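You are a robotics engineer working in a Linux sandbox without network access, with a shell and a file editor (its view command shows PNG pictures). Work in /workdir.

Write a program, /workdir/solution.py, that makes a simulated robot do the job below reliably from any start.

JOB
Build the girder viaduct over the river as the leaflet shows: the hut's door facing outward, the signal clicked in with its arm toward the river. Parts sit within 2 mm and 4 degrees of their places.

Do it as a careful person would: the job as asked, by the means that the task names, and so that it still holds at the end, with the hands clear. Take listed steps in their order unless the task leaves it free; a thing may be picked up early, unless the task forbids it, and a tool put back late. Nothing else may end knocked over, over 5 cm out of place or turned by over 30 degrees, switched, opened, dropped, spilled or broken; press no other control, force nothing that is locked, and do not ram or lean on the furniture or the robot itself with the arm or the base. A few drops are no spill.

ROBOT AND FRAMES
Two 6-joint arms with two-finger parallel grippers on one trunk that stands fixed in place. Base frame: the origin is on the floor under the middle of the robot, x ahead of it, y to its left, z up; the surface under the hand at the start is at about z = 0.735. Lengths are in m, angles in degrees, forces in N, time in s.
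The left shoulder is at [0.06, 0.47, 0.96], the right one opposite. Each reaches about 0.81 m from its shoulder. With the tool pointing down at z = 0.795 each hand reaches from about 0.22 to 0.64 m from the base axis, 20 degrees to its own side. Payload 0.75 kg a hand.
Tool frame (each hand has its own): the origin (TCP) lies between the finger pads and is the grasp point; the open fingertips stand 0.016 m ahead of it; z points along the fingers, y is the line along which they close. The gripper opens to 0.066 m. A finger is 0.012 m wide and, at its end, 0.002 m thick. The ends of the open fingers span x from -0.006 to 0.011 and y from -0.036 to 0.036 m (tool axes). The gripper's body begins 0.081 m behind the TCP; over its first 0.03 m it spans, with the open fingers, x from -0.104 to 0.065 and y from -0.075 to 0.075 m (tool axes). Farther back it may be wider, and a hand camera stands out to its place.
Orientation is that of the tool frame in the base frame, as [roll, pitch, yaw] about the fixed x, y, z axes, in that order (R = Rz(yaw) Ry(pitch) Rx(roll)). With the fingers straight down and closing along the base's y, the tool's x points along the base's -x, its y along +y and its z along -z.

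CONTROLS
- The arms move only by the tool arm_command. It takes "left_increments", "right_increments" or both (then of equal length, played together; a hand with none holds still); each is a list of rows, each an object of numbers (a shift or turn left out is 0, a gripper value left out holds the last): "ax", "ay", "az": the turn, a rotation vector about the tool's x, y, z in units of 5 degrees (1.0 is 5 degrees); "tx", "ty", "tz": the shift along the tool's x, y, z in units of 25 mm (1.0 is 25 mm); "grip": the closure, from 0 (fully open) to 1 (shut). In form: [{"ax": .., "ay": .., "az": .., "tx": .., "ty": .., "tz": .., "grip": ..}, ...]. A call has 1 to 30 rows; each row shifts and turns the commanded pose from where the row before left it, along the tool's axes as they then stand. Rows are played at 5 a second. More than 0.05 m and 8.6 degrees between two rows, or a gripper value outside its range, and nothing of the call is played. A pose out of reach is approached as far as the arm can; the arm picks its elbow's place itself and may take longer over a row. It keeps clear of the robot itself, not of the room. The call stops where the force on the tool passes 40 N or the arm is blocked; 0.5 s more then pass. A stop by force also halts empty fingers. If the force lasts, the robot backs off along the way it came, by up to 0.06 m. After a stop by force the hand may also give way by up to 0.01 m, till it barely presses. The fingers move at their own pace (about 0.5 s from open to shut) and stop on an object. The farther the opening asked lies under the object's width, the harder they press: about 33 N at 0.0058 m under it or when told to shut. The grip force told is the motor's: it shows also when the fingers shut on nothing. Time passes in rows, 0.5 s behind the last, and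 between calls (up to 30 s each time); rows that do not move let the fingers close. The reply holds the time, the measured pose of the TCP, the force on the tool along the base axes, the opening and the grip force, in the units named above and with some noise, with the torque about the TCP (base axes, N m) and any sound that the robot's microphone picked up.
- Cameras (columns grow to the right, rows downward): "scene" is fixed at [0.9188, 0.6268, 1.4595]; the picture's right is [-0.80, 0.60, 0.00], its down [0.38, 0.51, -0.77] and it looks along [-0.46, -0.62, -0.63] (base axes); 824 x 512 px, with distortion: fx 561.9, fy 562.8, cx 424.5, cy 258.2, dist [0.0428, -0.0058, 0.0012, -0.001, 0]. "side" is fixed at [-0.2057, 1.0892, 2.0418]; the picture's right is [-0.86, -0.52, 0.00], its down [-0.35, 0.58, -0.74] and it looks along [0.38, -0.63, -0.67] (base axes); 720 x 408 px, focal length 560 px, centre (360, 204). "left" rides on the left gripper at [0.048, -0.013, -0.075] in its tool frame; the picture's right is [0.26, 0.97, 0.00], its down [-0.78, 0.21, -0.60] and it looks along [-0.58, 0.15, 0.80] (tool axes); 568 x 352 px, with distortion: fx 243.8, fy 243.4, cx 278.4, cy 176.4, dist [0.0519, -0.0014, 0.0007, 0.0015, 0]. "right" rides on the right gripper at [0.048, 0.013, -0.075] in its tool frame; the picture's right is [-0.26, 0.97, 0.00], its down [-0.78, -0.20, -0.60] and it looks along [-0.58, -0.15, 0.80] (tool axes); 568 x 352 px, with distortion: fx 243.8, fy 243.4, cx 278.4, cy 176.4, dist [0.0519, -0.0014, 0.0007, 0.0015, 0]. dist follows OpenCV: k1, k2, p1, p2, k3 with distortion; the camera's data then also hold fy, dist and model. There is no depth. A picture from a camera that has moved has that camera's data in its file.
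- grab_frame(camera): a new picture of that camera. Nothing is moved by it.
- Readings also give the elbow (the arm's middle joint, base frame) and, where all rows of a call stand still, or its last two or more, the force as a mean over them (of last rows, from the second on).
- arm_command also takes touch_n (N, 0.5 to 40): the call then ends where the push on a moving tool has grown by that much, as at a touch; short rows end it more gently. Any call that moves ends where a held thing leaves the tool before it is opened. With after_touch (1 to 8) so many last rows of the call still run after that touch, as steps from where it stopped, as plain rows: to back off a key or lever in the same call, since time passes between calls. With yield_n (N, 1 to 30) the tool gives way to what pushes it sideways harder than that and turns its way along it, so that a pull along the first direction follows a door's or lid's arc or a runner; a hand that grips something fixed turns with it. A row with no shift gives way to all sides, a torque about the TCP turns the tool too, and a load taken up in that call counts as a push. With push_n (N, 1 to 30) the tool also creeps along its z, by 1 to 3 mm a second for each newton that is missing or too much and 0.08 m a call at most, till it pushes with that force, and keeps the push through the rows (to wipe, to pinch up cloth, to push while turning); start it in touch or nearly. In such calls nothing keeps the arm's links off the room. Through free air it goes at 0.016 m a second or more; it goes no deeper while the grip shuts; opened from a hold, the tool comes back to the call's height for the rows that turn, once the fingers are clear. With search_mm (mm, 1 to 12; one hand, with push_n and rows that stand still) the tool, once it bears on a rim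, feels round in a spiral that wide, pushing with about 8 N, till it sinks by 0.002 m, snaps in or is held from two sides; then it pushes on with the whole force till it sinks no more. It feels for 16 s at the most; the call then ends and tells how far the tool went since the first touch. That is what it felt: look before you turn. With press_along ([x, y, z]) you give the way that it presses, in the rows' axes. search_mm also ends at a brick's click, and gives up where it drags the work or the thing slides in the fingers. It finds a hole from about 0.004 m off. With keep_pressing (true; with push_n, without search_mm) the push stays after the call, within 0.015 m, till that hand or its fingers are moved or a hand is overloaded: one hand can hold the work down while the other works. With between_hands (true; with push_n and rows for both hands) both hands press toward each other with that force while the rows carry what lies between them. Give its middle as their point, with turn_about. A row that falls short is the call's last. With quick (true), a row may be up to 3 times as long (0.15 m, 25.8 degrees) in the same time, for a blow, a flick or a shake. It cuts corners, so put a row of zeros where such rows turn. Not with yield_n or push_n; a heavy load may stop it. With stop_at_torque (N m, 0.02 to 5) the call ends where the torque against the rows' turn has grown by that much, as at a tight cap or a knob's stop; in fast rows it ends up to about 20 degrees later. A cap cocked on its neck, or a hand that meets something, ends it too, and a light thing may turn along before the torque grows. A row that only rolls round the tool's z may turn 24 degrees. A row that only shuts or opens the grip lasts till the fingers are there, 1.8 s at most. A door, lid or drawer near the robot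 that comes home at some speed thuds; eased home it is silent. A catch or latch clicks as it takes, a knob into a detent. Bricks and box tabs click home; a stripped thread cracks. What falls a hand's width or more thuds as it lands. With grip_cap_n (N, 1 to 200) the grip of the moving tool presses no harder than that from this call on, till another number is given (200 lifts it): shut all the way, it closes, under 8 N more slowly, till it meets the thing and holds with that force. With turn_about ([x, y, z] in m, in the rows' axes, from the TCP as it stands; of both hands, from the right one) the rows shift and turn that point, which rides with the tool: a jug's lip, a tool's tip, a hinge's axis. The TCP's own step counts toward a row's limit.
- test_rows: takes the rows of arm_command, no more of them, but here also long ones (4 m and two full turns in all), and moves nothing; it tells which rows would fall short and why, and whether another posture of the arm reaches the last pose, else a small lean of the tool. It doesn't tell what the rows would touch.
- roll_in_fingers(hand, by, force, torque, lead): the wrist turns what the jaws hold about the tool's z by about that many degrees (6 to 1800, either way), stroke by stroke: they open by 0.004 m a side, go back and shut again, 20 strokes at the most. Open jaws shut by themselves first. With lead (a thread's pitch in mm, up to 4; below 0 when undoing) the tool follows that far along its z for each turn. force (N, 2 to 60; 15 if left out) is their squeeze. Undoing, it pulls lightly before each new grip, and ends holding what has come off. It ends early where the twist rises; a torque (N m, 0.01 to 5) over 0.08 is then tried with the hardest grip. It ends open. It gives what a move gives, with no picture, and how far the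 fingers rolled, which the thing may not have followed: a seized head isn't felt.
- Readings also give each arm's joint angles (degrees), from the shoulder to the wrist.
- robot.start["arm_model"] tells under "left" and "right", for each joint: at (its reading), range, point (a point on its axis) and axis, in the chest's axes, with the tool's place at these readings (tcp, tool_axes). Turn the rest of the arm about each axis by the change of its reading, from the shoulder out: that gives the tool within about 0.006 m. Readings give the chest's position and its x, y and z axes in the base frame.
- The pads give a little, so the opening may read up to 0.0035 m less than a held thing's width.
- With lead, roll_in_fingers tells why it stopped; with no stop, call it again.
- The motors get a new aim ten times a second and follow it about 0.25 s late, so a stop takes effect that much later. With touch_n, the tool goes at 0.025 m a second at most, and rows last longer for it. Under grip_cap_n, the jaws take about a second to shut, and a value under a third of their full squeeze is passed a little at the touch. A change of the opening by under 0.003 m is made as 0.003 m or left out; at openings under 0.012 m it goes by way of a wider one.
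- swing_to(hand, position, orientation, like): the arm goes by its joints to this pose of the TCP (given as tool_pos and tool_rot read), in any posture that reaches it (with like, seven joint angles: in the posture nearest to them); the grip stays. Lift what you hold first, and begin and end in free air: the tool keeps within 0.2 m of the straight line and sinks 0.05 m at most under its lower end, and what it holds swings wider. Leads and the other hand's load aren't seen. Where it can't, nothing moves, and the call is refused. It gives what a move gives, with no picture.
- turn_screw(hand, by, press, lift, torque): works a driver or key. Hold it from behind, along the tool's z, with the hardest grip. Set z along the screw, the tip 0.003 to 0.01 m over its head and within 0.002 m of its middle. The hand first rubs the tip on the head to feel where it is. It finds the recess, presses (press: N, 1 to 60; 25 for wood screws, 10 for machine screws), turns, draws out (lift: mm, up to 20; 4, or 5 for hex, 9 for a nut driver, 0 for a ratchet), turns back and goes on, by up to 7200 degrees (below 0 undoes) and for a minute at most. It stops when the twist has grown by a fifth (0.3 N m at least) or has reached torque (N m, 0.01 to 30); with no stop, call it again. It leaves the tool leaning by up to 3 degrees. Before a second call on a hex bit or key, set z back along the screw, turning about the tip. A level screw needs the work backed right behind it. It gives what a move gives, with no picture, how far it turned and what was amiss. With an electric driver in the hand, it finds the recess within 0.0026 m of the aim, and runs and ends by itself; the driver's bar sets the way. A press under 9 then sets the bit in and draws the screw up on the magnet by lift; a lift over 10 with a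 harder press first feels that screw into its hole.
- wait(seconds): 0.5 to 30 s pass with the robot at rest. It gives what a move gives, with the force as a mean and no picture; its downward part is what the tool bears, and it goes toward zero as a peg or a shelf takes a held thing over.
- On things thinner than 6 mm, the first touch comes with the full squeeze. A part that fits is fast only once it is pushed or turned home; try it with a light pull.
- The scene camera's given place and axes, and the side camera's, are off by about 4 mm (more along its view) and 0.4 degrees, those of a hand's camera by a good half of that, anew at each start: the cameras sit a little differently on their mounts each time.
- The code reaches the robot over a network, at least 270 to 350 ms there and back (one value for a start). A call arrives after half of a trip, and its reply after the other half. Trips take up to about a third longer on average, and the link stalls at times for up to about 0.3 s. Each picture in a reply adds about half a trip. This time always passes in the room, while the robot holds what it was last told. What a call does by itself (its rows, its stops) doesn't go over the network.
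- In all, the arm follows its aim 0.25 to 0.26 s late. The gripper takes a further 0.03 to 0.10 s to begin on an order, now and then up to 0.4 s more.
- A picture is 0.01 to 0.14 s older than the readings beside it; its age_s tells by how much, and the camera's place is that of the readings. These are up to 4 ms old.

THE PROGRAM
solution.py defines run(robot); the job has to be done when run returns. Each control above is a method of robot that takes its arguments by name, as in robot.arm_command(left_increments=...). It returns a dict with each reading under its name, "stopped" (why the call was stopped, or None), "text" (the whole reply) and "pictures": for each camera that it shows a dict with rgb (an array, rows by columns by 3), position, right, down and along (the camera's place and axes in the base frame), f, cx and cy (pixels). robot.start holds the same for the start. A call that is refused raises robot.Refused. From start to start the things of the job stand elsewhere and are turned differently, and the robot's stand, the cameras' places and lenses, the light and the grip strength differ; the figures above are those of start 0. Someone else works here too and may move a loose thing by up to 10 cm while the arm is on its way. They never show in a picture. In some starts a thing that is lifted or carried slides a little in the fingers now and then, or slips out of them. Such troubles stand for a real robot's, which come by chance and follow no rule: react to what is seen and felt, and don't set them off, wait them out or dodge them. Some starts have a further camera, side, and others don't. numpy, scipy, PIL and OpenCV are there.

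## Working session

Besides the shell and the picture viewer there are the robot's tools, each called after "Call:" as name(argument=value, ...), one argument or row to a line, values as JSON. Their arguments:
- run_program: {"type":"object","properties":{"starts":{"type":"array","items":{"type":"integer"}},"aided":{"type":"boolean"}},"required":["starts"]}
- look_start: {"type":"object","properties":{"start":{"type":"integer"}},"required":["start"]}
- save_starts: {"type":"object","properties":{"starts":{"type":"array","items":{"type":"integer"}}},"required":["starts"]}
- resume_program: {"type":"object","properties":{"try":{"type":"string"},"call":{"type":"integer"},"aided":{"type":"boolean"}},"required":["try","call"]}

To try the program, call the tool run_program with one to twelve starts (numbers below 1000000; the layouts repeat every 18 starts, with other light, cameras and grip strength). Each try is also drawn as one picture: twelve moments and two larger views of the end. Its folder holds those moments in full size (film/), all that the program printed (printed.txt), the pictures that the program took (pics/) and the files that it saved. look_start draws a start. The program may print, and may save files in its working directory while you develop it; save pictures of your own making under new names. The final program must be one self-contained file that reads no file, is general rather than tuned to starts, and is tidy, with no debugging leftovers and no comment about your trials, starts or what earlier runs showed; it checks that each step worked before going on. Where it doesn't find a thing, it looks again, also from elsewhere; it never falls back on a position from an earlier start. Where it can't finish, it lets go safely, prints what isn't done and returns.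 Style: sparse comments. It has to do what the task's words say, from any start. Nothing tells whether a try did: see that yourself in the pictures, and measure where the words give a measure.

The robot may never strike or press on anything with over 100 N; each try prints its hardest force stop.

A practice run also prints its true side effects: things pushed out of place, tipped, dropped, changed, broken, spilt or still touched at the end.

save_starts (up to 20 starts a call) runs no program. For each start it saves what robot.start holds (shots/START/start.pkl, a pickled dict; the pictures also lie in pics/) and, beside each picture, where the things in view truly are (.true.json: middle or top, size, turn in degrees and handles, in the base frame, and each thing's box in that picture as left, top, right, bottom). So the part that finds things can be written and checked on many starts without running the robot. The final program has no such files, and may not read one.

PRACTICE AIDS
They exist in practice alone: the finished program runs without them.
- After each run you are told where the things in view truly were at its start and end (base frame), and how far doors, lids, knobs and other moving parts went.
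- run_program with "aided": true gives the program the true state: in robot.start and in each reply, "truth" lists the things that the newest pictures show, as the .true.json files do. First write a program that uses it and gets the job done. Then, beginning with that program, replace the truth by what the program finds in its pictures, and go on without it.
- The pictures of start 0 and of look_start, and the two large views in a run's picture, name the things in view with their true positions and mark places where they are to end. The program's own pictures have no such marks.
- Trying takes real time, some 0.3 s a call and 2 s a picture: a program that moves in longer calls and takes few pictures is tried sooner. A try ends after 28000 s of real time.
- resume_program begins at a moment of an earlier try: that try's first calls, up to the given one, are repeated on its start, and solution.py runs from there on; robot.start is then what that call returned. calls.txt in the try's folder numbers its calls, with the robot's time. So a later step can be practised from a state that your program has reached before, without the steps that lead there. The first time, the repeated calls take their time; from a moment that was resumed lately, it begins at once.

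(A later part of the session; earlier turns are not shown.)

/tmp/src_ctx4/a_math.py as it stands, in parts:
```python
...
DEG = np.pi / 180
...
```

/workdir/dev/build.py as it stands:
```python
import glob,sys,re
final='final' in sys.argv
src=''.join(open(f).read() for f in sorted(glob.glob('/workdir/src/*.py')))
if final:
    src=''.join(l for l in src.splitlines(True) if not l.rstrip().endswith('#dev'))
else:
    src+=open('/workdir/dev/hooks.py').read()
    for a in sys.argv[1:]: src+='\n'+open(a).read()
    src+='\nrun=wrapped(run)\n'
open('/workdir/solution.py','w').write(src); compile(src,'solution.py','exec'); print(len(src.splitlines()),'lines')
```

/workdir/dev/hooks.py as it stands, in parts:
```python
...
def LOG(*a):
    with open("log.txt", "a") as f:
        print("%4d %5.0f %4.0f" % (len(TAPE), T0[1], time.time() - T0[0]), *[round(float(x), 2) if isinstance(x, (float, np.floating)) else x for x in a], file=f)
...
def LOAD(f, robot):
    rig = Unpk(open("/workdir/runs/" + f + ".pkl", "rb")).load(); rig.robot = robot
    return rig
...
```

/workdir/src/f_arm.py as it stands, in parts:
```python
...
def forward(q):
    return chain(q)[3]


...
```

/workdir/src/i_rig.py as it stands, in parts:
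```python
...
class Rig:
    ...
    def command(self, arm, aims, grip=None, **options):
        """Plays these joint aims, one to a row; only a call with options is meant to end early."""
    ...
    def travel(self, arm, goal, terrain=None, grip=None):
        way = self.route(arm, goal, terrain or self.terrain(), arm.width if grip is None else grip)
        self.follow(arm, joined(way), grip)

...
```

```bash
cd /workdir; cat > exp/e9.py <<'EOF'
def run(robot):
    rig = LOAD("019_start4/s4", robot); w = rig.world; arm = rig.arms["left"]
    q0 = np.array([37.2, 54.0, 38.4, 16.4, 77, -56.7]) * DEG
    rig.travel(arm, q0)
    A = arm.aim.copy(); st = dict(sign=1)
    def go(aims, amp):
        aims = [a.copy() for a in aims]
        if amp:
            aims.append(aims[-1].copy())
            if len(aims) % 2: aims.append(aims[-1].copy())
            for k, a in enumerate(aims): a[5] += amp * DEG * (-1) ** (k + 1)
        r = rig.command(arm, np.array(aims))
        return np.r_[np.array(r["left_tool_pos"]) * 1000, np.array(r["left_joint angles"])[[0, 1, 3, 4, 5, 6]]]
    side = np.array([1, 1, 1, 1, -1, -1]); hop = side * np.array([.7, 2.6, 1.6, 1.2, 1.6, 1.2]) * DEG
    for amp in (0, .35, 0, .35):
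        out = [go([A - hop * t for t in (.5, 1, 1, .75, .5, .3, .15, .05, 0)], amp) for _ in range(6)]
        LOG("amp", amp, "mean", np.mean(out[1:], 0), "sd", np.std(out[1:], 0, ddof=1).round(2).tolist())
    for amp in (0, .35):
        for j, d in ((4, .1), (2, .15), (0, .04), (1, .1)):
            B = A.copy(); last = go([A - hop * t for t in (.5, 1, 1, .75, .5, .3, .15, .05, 0)], amp); LOG("amp", amp, "joint", j, "expect", (forward(A + np.eye(6)[j] * side * d * DEG) - forward(A))[:3, 3].round(2).tolist())
            rows = []
            for _ in range(6):
                B[j] += side[j] * d * DEG; now = go([B], amp); rows.append(" ".join("%.1f" % x for x in (now - last)[:3])); last = now
            LOG("    ", " | ".join(rows))
EOF
python dev/build.py exp/e9.py; grep -n "dumped s4" runs/019_start4/log.txt
```

```text
2196 lines
161: 235   555  463 dumped s4
```

Call:
resume_program(
  try="019_start4",
  call=235,
)

```text
start 4: the program ran to its end; ended at 712 s after 82 calls; force stops 0; side effects: none; picture: runs/020_start4/film.png
truly, at the start (base frame, m): tall pier middle [0.383, 0.276, 0.78], turned 172.0 degrees; low pier middle [0.45, 0.343, 0.772], turned 87.0 degrees; abutment middle [0.535, -0.19, 0.78], turned 90.0 degrees; abutment middle [0.613, -0.326, 0.78], turned -30.0 degrees; long girder middle [0.345, 0.05, 0.757], turned -90.0 degrees; short girder middle [0.345, 0.19, 0.757], turned -90.0 degrees; short girder middle [0.373, -0.096, 0.757], turned -86.0 degrees; long girder middle [0.422, 0.113, 0.757], turned 92.0 degrees; short girder middle [0.307, 0.162, 0.757], turned -110.0 degrees; short girder middle [0.419, -0.083, 0.757], turned -84.0 degrees; long track deck middle [0.467, 0.422, 0.75], turned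 -171.0 degrees; short track deck middle [0.539, -0.31, 0.75], turned 103.0 degrees; short track deck middle [0.435, -0.225, 0.75], turned -90.0 degrees; brick hut middle [0.572, 0.425, 0.765], turned -78.0 degrees; semaphore signal middle [0.44, 0.298, 0.798], turned -90.0 degrees; river scene middle [0.505, 0.05, 0.766], turned -90.0 degrees
truly, at the end (base frame, m): tall pier middle [0.505, 0.112, 0.784], turned 90.0 degrees; low pier middle [0.505, -0.012, 0.792], turned -90.0 degrees; abutment middle [0.505, -0.108, 0.81], turned -90.0 degrees; abutment middle [0.505, 0.208, 0.81], turned 90.0 degrees; long girder middle [0.345, 0.05, 0.757], turned -90.0 degrees; short girder middle [0.345, 0.19, 0.757], turned -90.0 degrees; short girder middle [0.373, -0.096, 0.757], turned -86.0 degrees; long girder middle [0.422, 0.113, 0.757], turned 92.0 degrees; short girder middle [0.307, 0.162, 0.757], turned -110.0 degrees; short girder middle [0.419, -0.083, 0.757], turned -84.0 degrees; long track deck middle [0.467, 0.422, 0.75], turned -171.0 degrees; short track deck middle [0.539, -0.31, 0.75], turned 103.0 degrees; short track deck middle [0.435, -0.225, 0.75], turned -90.0 degrees; brick hut middle [0.572, 0.425, 0.765], turned -78.0 degrees; semaphore signal middle [0.44, 0.298, 0.798], turned -90.0 degrees; river scene middle [0.505, 0.05, 0.766], turned -90.0 degrees
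```

```bash
cd /workdir; cut -c17- runs/020_start4/log.txt
```

```text
amp 0 mean [518.4 885.9 878.8 -37.2  55.7  36.6 -16.2  77.6  56.6] sd [0.29, 0.42, 0.72, 0.04, 0.14, 0.22, 0.04, 0.13, 0.15]
amp 0.35 mean [518.1 886.3 879.  -37.2  55.9  36.3 -16.2  77.8  56.6] sd [0.85, 0.24, 1.94, 0.04, 0.13, 0.36, 0.07, 0.27, 0.18]
amp 0 mean [518.6 886.1 879.4 -37.2  56.   35.9 -16.1  78.2  56.6] sd [0.71, 0.48, 1.16, 0.04, 0.18, 0.34, 0.04, 0.17, 0.05]
amp 0.35 mean [518.4 885.7 877.6 -37.1  56.3  35.6 -16.2  78.4  56.6] sd [0.55, 0.21, 1.36, 0.05, 0.29, 0.44, 0.1, 0.38, 0.11]
amp 0 joint 4 expect [0.29, 0.19, 0.06]
     0.0 0.1 -0.2 | -0.3 0.8 0.5 | 0.0 0.2 0.0 | 0.0 0.1 0.0 | 0.8 0.5 0.2 | -0.1 0.1 -0.5
amp 0 joint 2 expect [-0.42, -0.32, -0.88]
     -0.7 -0.3 -4.4 | -0.1 0.1 -0.3 | -1.7 -1.3 -1.0 | -0.2 0.0 0.3 | 0.2 0.2 -0.1 | -0.1 0.4 -2.4
amp 0 joint 0 expect [-0.29, 0.32, 0.0]
     -0.4 0.1 -0.5 | -0.7 0.9 -0.6 | 0.0 0.1 -0.3 | -0.7 -0.1 -2.5 | -0.1 0.1 -0.2 | -0.1 0.1 -0.1
amp 0 joint 1 expect [-0.1, -0.08, -1.08]
     -0.5 -0.4 -3.4 | 0.1 0.2 -0.2 | -0.6 -0.6 -4.9 | -0.9 -0.2 0.4 | -0.1 0.1 -0.1 | -0.8 0.9 -1.6
amp 0.35 joint 4 expect [0.29, 0.19, 0.06]
     -0.1 0.3 -1.5 | -0.5 0.7 0.2 | 0.0 0.1 -0.1 | 0.4 0.5 1.5 | 1.1 1.0 -1.2 | 0.0 0.5 -0.3
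amp 0.35 joint 2 expect [-0.42, -0.32, -0.88]
     0.1 0.6 -3.0 | -0.8 -0.3 -1.1 | -0.7 -0.7 -1.9 | -0.1 0.1 0.1 | -0.8 -0.6 -3.0 | -1.4 -0.9 -4.3
amp 0.35 joint 0 expect [-0.29, 0.32, 0.0]
     -0.8 -0.1 -2.8 | -0.3 0.1 -0.3 | -0.4 0.5 -0.6 | -0.1 -0.3 -0.6 | -0.5 -0.4 0.2 | -0.4 0.1 -4.1
amp 0.35 joint 1 expect [-0.1, -0.08, -1.08]
     -1.0 -0.4 -3.6 | -0.2 0.0 -1.1 | 0.1 0.1 -0.2 | 0.1 0.0 -0.7 | -0.5 -0.4 -1.0 | -0.1 0.3 -1.8
end, MB 155
```

```bash
cd /workdir; wc -l src/*.py dev/*.py; ls runs | tail -20
```

```text
    91 src/a_math.py
    23 src/b_tones.py
   144 src/c_solids.py
   188 src/d_parts.py
   191 src/e_view.py
   107 src/f_arm.py
   234 src/g_world.py
    81 src/h_space.py
   182 src/i_rig.py
   278 src/j_find.py
   200 src/k_plan.py
   233 src/l_skills.py
   149 src/m_main.py
    91 dev/ba.py
    10 dev/build.py
    58 dev/cad.py
    25 dev/det.py
    41 dev/dry.py
    68 dev/hooks.py
    14 dev/inc.py
    15 dev/kin.py
    49 dev/lib.py
   104 dev/mini.py
    10 dev/mont.py
    18 dev/ortho.py
     8 dev/ov.py
    12 dev/pecks.py
    63 dev/sfm.py
    19 dev/show.py
    10 dev/tape.py
    14 dev/tq.py
  2730 total
010_start0
010_start1
010_start11
010_start3
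010_start6
010_start7
011_start0
011_start3
011_start8
012_start3
013_start3
014_start3
015_start3
016_start3
017_start3
018_start3
019_start3
019_start4
019_start8
020_start4
```

```bash
cd /workdir; cat src/a_math.py src/b_tones.py src/c_solids.py src/d_parts.py
```

```text
"""Builds the girder viaduct. Lengths are in mm and angles in radians, unless a name says otherwise."""
import itertools

import cv2
import numpy as np
from scipy.optimize import linprog
from scipy.spatial import ConvexHull
from scipy.spatial.transform import Rotation

DEG = np.pi / 180
UP = np.array([0.0, 0.0, 1.0])
HANDS = ("left", "right")


# ---------------------------------------------------------------- rigid motions

def unit(v):
    return v / (np.linalg.norm(v, axis=-1, keepdims=True) + 1e-12)


def rot(axis, angle):
    """Rotation matrices about the x (0), y (1) or z (2) axis."""
    angle = np.asarray(angle, float)
    R = np.zeros(angle.shape + (3, 3))
    i, j = (axis + 1) % 3, (axis + 2) % 3
    R[..., axis, axis] = 1
    R[..., i, i] = R[..., j, j] = np.cos(angle)
    R[..., j, i] = np.sin(angle)
    R[..., i, j] = -R[..., j, i]
    return R


def expm(w):
    return Rotation.from_rotvec(w).as_matrix()


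def logm(R):
    return Rotation.from_matrix(R).as_rotvec()


def frame(R=None, p=(0, 0, 0)):
    R = np.eye(3) if R is None else np.asarray(R)
    p = np.asarray(p, float)
    T = np.zeros(np.broadcast_shapes(R.shape[:-2], p.shape[:-1]) + (4, 4))
    T[..., :3, :3], T[..., :3, 3], T[..., 3, 3] = R, p, 1
    return T


def inv(T):
    R = np.swapaxes(T[..., :3, :3], -1, -2)
    return frame(R, -(R @ T[..., :3, 3:])[..., 0])


def apply(T, points):
    return points @ np.swapaxes(T[..., :3, :3], -1, -2) + T[..., None, :3, 3]


def shifted(T, d):
    T = T.copy()
    T[..., :3, 3] += d
    return T


def nudged(T, d):
    """T shifted by d[:3] and turned about its own origin by d[3:], both in the outer frame."""
    return frame(expm(d[3:]) @ T[:3, :3], T[:3, 3] + d[:3])


def offset(A, B):
    """The d for which nudged(A, d) is B."""
    return np.r_[B[:3, 3] - A[:3, 3], logm(B[:3, :3] @ A[:3, :3].T)]


def carry(r):
    """Turns a nudge at one point into the same motion at a point r further on."""
    A = np.eye(6)
    A[:3, 3:] = np.cross(np.eye(3), r).T
    return A


def twice(R):
    return np.kron(np.eye(2), R)


def spread(mm, deg):
    return np.diag(np.r_[np.broadcast_to(mm, 3), np.broadcast_to(deg, 3) * DEG] ** 2)


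def squared(R):
    u, _, v = np.linalg.svd(R)
    return u @ v


# ---------------------------------------------------------------- materials

COLOURS = {  # as they look from above, beside a mat of this grey
    "mat": (128, 133, 140), "wood": (140, 110, 77), "card": (200, 198, 188), "grass": (118, 138, 77),
    "bush": (93, 121, 74), "water": (75, 114, 125), "plaster": (204, 201, 193), "mud": (66, 59, 56),
    "stone": (150, 143, 118), "cap": (180, 175, 158), "red": (175, 84, 66), "blue": (108, 124, 137),
    "ballast": (104, 102, 98), "sleeper": (64, 54, 50), "rail": (150, 145, 135), "iron": (62, 66, 70),
    "black": (42, 41, 40), "brick": (150, 86, 68), "slate": (70, 74, 75), "door": (72, 104, 78),
    "white": (220, 218, 214), "finger": (62, 62, 62), "table": (196, 176, 132),
}
MATERIALS = list(COLOURS)
SIDE_SHADE = -0.7


def tone_of(rgb):
    """Log brightness, redness and blueness: differences of these hardly depend on the light."""
    r, g, b = np.moveaxis(np.log(np.maximum(rgb, 0) + np.float32(10)), -1, 0)
    return np.stack([0.3 * r + 0.5 * g + 0.2 * b, r - g, b - g], -1)


TONES = tone_of(np.array(list(COLOURS.values()), float))


# ---------------------------------------------------------------- solid models

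CORNERS = np.array(list(itertools.product((0, 1), repeat=3)))
FACES = np.array([(0, 1, 3, 2), (4, 6, 7, 5), (0, 4, 5, 1), (2, 3, 7, 6), (0, 2, 6, 4), (1, 5, 7, 3)])
EDGES = np.array([(a, a | bit) for bit in (4, 2, 1) for a in range(8) if not a & bit])


def box(x, y, z):
    """Corners of a box; a plain number stands for a width centred on 0."""
    spans = [sorted(s) if np.ndim(s) else (-s / 2, s / 2) for s in (x, y, z)]
    return np.array([[spans[k][c[k]] for k in range(3)] for c in CORNERS], float)


def loft(x0, y0, z0, x1, y1, z1):
    """A solid between two level rectangles."""
    v = box(x0, y0, (z0, z0))
    v[1::2] = box(x1, y1, (z1, z1))[1::2]
    return v


def about(centre, width):
    return centre - width / 2, centre + width / 2


def planes_of(solids):
    quads = solids[:, FACES]
    n = unit(np.cross(quads[:, :, 2] - quads[:, :, 0], quads[:, :, 3] - quads[:, :, 1]))
    middle = quads.mean(2)
    n *= np.sign(((middle - solids.mean(1)[:, None]) * n).sum(-1))[..., None]
    return n, (n * middle).sum(-1)


class Model:
    """A union of six-faced convex solids, each given as (corners, material[, has edges worth tracking])."""

    def __init__(self, pieces, step=1.5):
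        self.solids = np.array([p[0] for p in pieces])
        self.material = np.array([MATERIALS.index(p[1]) for p in pieces])
        self.normals, self.offsets = planes_of(self.solids)
        self.low, self.high = self.solids.min((0, 1)), self.solids.max((0, 1))
        self.middle = (self.low + self.high) / 2
        self.radius = np.linalg.norm(self.high - self.middle)
        self.step = step
        self.sample_edges([len(p) < 3 or p[2] for p in pieces])
        self.sample_faces()

    def inside(self, points):
        """The material at each point, or -1."""
        out = np.full(len(points), -1)
        for n, d, m in zip(self.normals, self.offsets, self.material):
            out[(points @ n.T < d).all(1)] = m
        return out

    def sample_edges(self, tracked):
        rows = []
        for s in np.nonzero(tracked)[0]:
            for a, b in EDGES:
                length = np.linalg.norm(self.solids[s, a] - self.solids[s, b])
                count = int(length / self.step) if length > 2.4 else 0
                rows += [(s, a, b, (k + 0.5) / count, k, min(k + 0.5, count - k - 0.5) * length / count)
                         for k in range(count)]
        rows = np.array(rows, float).reshape(-1, 6)
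        s, a, b = rows[:, :3].astype(int).T
        A, B = self.solids[s, a], self.solids[s, b]
        points, along = A + (B - A) * rows[:, 3:4], unit(B - A)
        u = unit(np.cross(along, np.eye(3)[np.abs(along).argmin(1)]))
        turn = (np.arange(24) + 0.5) * np.pi / 12
        ring = u[:, None] * np.cos(turn)[:, None] + np.cross(along, u)[:, None] * np.sin(turn)[:, None]
        around = self.inside((points[:, None] + 0.1 * ring).reshape(-1, 3)).reshape(-1, 24)
        filled = (around >= 0).sum(1)
        mixed = np.where(around < 0, 99, around).min(1) != around.max(1)
        keep = (filled > 0) & (filled < 24) & (mixed | (np.abs(filled - 12) > 1))
        key = np.round(points / (0.6 * self.step)) @ (1, 1e3, 1e6) + np.abs(along).argmax(1) / 4
        keep = np.nonzero(keep)[0]
        keep = np.sort(keep[np.unique(key[keep], return_index=True)[1]])
        self.source = rows[keep]
        self.points, self.along = points[keep], along[keep]
        self.rank, self.to_end = rows[keep, 4].astype(int), rows[keep, 5]
        self.line = np.unique(rows[keep, :3] @ (64, 8, 1), return_inverse=True)[1]

    def sample_faces(self):
        rng = np.random.default_rng(0)
        quads = self.solids[:, FACES].reshape(-1, 4, 3)
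        area = np.linalg.norm(np.cross(quads[:, 2] - quads[:, 0], quads[:, 3] - quads[:, 1]), axis=1)
        face = rng.choice(len(quads), 2500, p=area / area.sum())
        q, (a, b) = quads[face], rng.random((2, 2500, 1))
        points = (q[:, 0] * (1 - a) + q[:, 1] * a) * (1 - b) + (q[:, 3] * (1 - a) + q[:, 2] * a) * b
        normal = self.normals.reshape(-1, 3)[face]
        outer = np.nonzero(self.inside(points + 0.1 * normal) < 0)[0][:900]
        self.skin, self.skin_normal = points[outer], normal[outer]
        self.skin_material = self.material[face[outer] // 6]


class Stage:
    """Posed models as one camera sees them, perhaps added to another stage; casts rays through pixels."""

    def __init__(self, view, posed, backdrop=None):
        self.view = view
        world = inv(view.pose)
        rows = []
        for model, T in posed:
            T = world @ T
            normals = model.normals @ T[:3, :3].T
            rows.append((apply(T, model.solids), normals, model.offsets + normals @ T[:3, 3], model.material))
        solids, normals, offsets, material = map(np.concatenate, zip(*rows))
        z = solids[..., 2:]
        near = z.min((1, 2)) < 1
        xy = solids[..., :2] / np.maximum(z, 1e-3)
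        low, high = xy.min(1), xy.max(1)
        low[near], high[near] = -9, 9
        keep = (z.max((1, 2)) > 1) & (low < 1.5).all(1) & (high > -1.5).all(1)
        self.tables = [np.float32(table[keep]) for table in (low, high, normals, offsets, material)]
        if backdrop:
            self.tables = [np.concatenate(pair) for pair in zip(self.tables, backdrop.tables)]
        self.low, self.high, self.normals, self.offsets, material = self.tables
        self.material = np.r_[material, -1].astype(int)

    def cast(self, pixels):
        """For each pixel the depth, the solid and the face that it shows (solid -1: none)."""
        rays = self.view.rays(pixels).astype(np.float32)
        x, y = rays[:, :1], rays[:, 1:2]
        some = np.nonzero(((self.high >= rays[:, :2].min(0, initial=9)) & (self.low <= rays[:, :2].max(0, initial=-9))).all(1))[0]
        low, high = self.low[some].T, self.high[some].T
        i, s = np.nonzero((x >= low[0]) & (x <= high[0]) & (y >= low[1]) & (y <= high[1]))
        s = some[s]
        slope = np.einsum("nfk,nk->nf", self.normals[s], rays[i]) + np.float32(1e-9)
        t = self.offsets[s] / slope
        entry = np.where(slope < 0, t, -1e9)
        face = entry.argmax(1)
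        entry = entry[np.arange(len(s)), face]
        hit = np.nonzero((entry < np.where(slope > 0, t, 1e9).min(1)) & (entry > 1))[0]
        hit = hit[np.argsort(-entry[hit])]
        depth, solid, side = np.full(len(rays), 1e5), np.full(len(rays), -1), np.zeros(len(rays), int)
        depth[i[hit]], solid[i[hit]], side[i[hit]] = entry[hit], s[hit], face[hit]
        return depth, solid, side

    def tones(self, solid, side):
        """The expected tone of these faces, lit from above; zero where nothing is modelled."""
        tone = TONES[self.material[solid]].copy()
        if len(self.normals):
            tone[:, 0] += SIDE_SHADE * (1 - np.maximum(self.normals[solid, side] @ self.view.pose[2, :3], 0))
        return tone * (solid >= 0)[:, None]


# ---------------------------------------------------------------- the kit

MAT, TABLE = 744.0, 735.0
SIDES = (-1, 1)
GAUGE = 14  # girders, slots and pin holes lie this far from the middle line
POCKETS = {  # middle, rim height and size, in the river scene's frame
    "hut": ((-158, -47, 36), (30.5, 20.5)), "near abutment": ((-158, 0, 36), (38.5, 52.5)),
    "tall pier": ((-62, 0, 10), (22.5, 46.5)), "low pier": ((62, 0, 26), (22.5, 46.5)),
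    "signal": ((158, -47, 36), (14.5, 14.5)), "far abutment": ((158, 0, 36), (38.5, 52.5)),
}
POCKET_DEPTH = 6
HOLDER = (-240, -65, 0)  # the signal's, on the board


def river_scene():
    profile = [(-186, 36), (-128, 36), (-92, 10), (14, 10), (42, 26), (90, 26), (128, 36), (186, 36)]
    pieces = [(box(372, 124, (0, 4)), "black")]
    for (x0, z0), (x1, z1) in zip(profile, profile[1:]):
        skin, y = "water" if z0 == z1 == 10 else "grass", -62
        for (u, v, _), (length, width) in POCKETS.values():
            if x0 < u < x1:
                xs, ys = about(u, length), about(v, width)
                pieces += [(box((x0, x1), (y, ys[0]), (4, z0)), skin), (box((x0, xs[0]), ys, (4, z0)), skin),
                           (box((xs[1], x1), ys, (4, z0)), skin),
                           (box(xs, ys, (3, z0 - POCKET_DEPTH + 0.1)), "mud" if skin == "water" else "plaster")]
                y = ys[1]
        rest = box((x0, x1), (y, 62), (4, z0))
        rest[5::2, 2] = z1
        pieces.append((rest, skin))
    for x, y, z, r in ((-166, 52, 36, 6.5), (-112, 50, 24, 6), (-120, -47, 30, 5), (30, -50, 19, 5.5),
                       (108, 52, 31, 7), (150, 50, 36, 6.5)):
        pieces.append((loft(about(x, 2.2 * r), about(y, 2.2 * r), z - 3, about(x, 1.3 * r), about(y, 1.3 * r), z + 1.5 * r),
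                       "bush", False))
    return pieces


def rim(x, y, length, width, height):
    return [piece for s in SIDES for piece in (
        (box(about(x, length + 7), about(y + s * (width / 2 + 1.75), 3.5), (0, height)), "wood"),
        (box(about(x + s * (length / 2 + 1.75), 3.5), about(y, width), (0, height)), "wood"))]


def baseboard():
    """The mat with its holders and cleats, in the river scene's frame."""
    pieces = [(box(760, (-205, 315), (TABLE - MAT, -1)), "wood"), (box(752, (-201, 311), (-1, 0)), "mat")]
    for x, length in ((-140, 87), (0, 122), (140, 87)):
        pieces += rim(x, -160, length + 2.4, 10.4, 4) + rim(x, -112, length + 2.4, 10.4, 4)
    for s in SIDES:
        pieces += [(box(224, about(s * 66.5, 8), (0, 5)), "wood"), (box(about(s * 190.5, 8), 68, (0, 5)), "wood")]
    return pieces + rim(*HOLDER[:2], 16.4, 16.4, 6)


def leaflet():
    return [(loft(420, (116, 119), 0, 420, (281, 284), 246), "card"),
            (loft(330, (119, 290), 0, 330, (281, 290), 240), "card")]


def pier(height):
    seat = height - 6
    pieces = [(box(21.8, 45.8, (0, 9)), "stone"), (loft(20.6, 44.6, 9, 18.4, 42.4, seat - 5), "stone"),
              (box(28, 52, (seat - 5, seat)), "cap"), (box(28, 19, (seat, height)), "cap")]
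    for s in SIDES:
        pieces += [(box(28, (s * 18.5, s * 26), (seat, height)), "cap"),
                   (box(1.2, about(s * GAUGE, 9), (seat, height - 1)), "cap")]
    return pieces


def abutment():
    """Its step faces along x."""
    pieces = [(box(38, 52, (0, 40)), "stone"), (box((-19, 7), 52, (40, 66)), "stone"), (box((7, 19), 19, (40, 46)), "stone")]
    for s in SIDES:
        pieces += [(box((7, 19), (s * 18.5, s * 26), (40, 46)), "stone"), (box((-19, 7), (s * 21, s * 26), (66, 72)), "cap"),
                   (box(about(4 * s - 6, 3), 30, (66, 67.3)), "sleeper"),
                   (box((-19, 7), about(s * 8.75, 1), (67.3, 69.5)), "rail", False)]
    return pieces


def girder(length, paint):
    return [(box(length, 8, (0, 20)), paint), (box(2.8, 2.8, (20, 26)), paint)]


def deck(length, sleepers):
    pieces = [(box(length, 40, (0, 6)), "ballast")]
    for s in SIDES:
        pieces += [(box(length, (s * 20, s * 22), (0, 12)), "iron"), (box(4.8, about(s * GAUGE, 4.8), (-0.05, 6.05)), "black"),
                   (box(length, about(s * 8.75, 1), (7.2, 9.5)), "rail", False)]
    return pieces + [(box(about(8.0 * (k - (sleepers - 1) / 2), 3), 30, (6, 7.2)), "sleeper") for k in range(sleepers)]


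def hut():
    """Its door faces along -y."""
    return [(box(30, 20, (0, 30)), "brick"), (loft(32, 22, 30, 32, 0.05, 38), "slate"),
            (box(about(10, 4), about(3, 4), (33, 43)), "brick"), (box((-11, -2), (-10.3, -10), (6, 27.5)), "door"),
            (box((2.7, 12.3), (-10.3, -10), (15, 26.4)), "white"), (box((3.9, 11.1), (-10.4, -10), (16.2, 25.2)), "slate", False)]


def signal():
    """Its arm points along -x."""
    return [(box(14, 14, (0, 20.5)), "black"), (loft(5, 5, 20.5, 3.6, 3.6, 108), "white"),
            (loft(3.2, 3.2, 108, 0.2, 0.2, 118), "black"), (box((-22.3, 7), (-3.5, -2), (96, 102)), "red"),
            (box((-18.2, -15), (-3.6, -1.9), (95.9, 102.1)), "white")]


def finger(side):
    """One finger of a shut gripper, in the tool's frame."""
    def section(z):
        t = (16 - z) / 58
        return -1.6 - 21.6 * t, 8.4 + 11.6 * t, (side * 6.24 * t, side * (3.5 + 17 * t))

    tip, fork, waist, root = (section(z) for z in (16, -6, -42, -54))
    solids = [loft(fork[:2], fork[2], -6, tip[:2], tip[2], 16),
              loft((waist[0], -13.7), waist[2], -42, (fork[0], 3.1), fork[2], -6),
              loft((10, waist[1]), waist[2], -42, (3.1, fork[1]), fork[2], -6),
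              loft((root[0], -19), root[2], -54, (waist[0], -13.7), waist[2], -42),
              loft((15, 29), (side * 6, side * 25), -50, (10, 21.5), (side * 5.5, side * 21.5), -41),
              box((19, 29), (side * 6.5, side * 25.5), (-58, -50)), box((-28, 22), (side * 7, side * 26), (-81, -54))]
    return [(solid, "finger", k < 3) for k, solid in enumerate(solids)]


def palm(side):
    """The gripper behind its fingers, in the tool's frame: rail, motor, camera and camera bracket."""
    return [(solid, "finger", False) for solid in (
        box((-28, 22), 152, (-105, -81)), box((-26, 26), 50, (-222, -105)),
        box((43, 66), about(-13 * side, 24), (-97, -69)), loft((-98, -26), 46, -150, (-105, -66), 46, -94))]


def link(length, thickness):
    return Model([(box((-25, length + 25), thickness, thickness), "finger", False)])


MODELS = {kind: Model(pieces) for kind, pieces in {
    "river scene": river_scene(), "tall pier": pier(72), "low pier": pier(56), "abutment": abutment(),
    "long girder": girder(122, "red"), "short girder": girder(87, "blue"), "long deck": deck(123, 14),
    "short deck": deck(87, 10), "hut": hut(), "signal": signal()}.items()}
MODELS.update(board=Model(baseboard(), 3), leaflet=Model(leaflet(), 5))
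KIT = {"tall pier": 1, "low pier": 1, "abutment": 2, "long girder": 2, "short girder": 4, "long deck": 1,
       "short deck": 2, "hut": 1, "signal": 1}
TWINS = {kind: frame(rot(2, [0] if kind in ("abutment", "hut", "signal") else [0, np.pi])) for kind in KIT}
HOLDS = {  # the axis along which the fingers close, the width there, and the points to pinch
    "abutment": [(1, 52, [(-6, 0, 56), (-6, 0, 44), (-8, 0, 30), (8, 0, 33), (0, 0, 16)]),
                 (0, 26, [(-6, y, 56) for y in (-13, 0, 13)]), (0, 38, [(0, y, z) for y in (-15, 15) for z in (16, 30)])],
    "hut": [(0, 30, [(0, 0, 21), (0, 0, 10)]), (1, 20, [(x, 0, z) for x in (-7, 0, 7) for z in (10, 21)])],
    "signal": [(axis, 14, [(0, 0, 13.5)]) for axis in (0, 1)] + [(axis, 4.5, [(0, 0, z) for z in (34, 58, 82)]) for axis in (0, 1)],
}
for name, top in (("tall pier", 72), ("low pier", 56)):
    HOLDS[name] = [(0, 28, [(0, 0, top - 7)]), (1, 52, [(0, 0, top - 6.5)]), (1, 43.8, [(0, 0, 18)]),
                   (0, 19.5, [(0, y, z) for y in (-11, 11) for z in (18, top - 26)])]
for name, xs in (("long", (-50, -36, -24, -12, 0, 12, 24, 36, 50)), ("short", (-33, -22, -11, 0, 11, 22, 33))):
    HOLDS[name + " girder"] = [(1, 8, [(x, 0, 11) for x in xs]), (2, 20, [(x, 0, 10) for x in xs if abs(x) > 20])]
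    HOLDS[name + " deck"] = [(1, 44, [(x, 0, 5.5) for x in xs])]
LEAFLET = [(kind, frame(rot(2, turn * DEG), place)) for kind, place, turn in [
    ("tall pier", (-62, 0, 4), 0), ("low pier", (62, 0, 20), 0), ("abutment", (-158, 0, 30), 0), ("abutment", (158, 0, 30), 180),
    *[("long girder", (0, v, 70), 0) for v in (GAUGE, -GAUGE)],
    *[("short girder", (u, v, 70), 0) for u in (-106.8, 106.8) for v in (GAUGE, -GAUGE)],
    ("long deck", (0, 0, 90), 0), ("short deck", (-106.8, 0, 90), 0), ("short deck", (106.8, 0, 90), 0),
    ("hut", (-158, -47, 30), 0), ("signal", (158, -47, 30), 0)]]
FINGERS = {s: Model(finger(s)) for s in SIDES}
PALMS = {"left": Model(palm(1)), "right": Model(palm(-1))}
UPPER_ARM, FOREARM = link(306, 70), link(300, 56)
COLUMN = Model([(box(150, 150, (-130, 40)), "finger", False)])


def filling(model):
    points = np.random.default_rng(0).uniform(model.low, model.high, (6000, 3))
    return points[model.inside(points) >= 0]


def resting_poses(kind):
    """The ways in which a part can lie, upright first, each with its centre over the origin and its angle of tipping."""
    centre = FILLING[kind].mean(0)
    corners = MODELS[kind].solids[MODELS[kind].material != MATERIALS.index("black") if "deck" in kind else ...].reshape(-1, 3)
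    rests, downs = [], []
    for down in sorted(ConvexHull(corners).equations[:, :3], key=lambda n: n[2]):
        R = Rotation.align_vectors([-UP], [down])[0].as_matrix()
        points = (corners - centre) @ R.T
        height = -points[:, 2].min()
        sole = ConvexHull(points[points[:, 2] < 0.05 - height, :2], qhull_options="QJ")
        tipping = np.arctan2(-sole.equations[:, 2].max(), height)
        if tipping > 3 * DEG and all(down @ known < 0.99 for known in downs):
            downs += list(TWINS[kind][:, :3, :3] @ down)
            rests.append((frame(R, height * UP - R @ centre), tipping))
    return rests


FILLING = {kind: filling(MODELS[kind]) for kind in KIT}
RESTS = {kind: resting_poses(kind) for kind in KIT}
```

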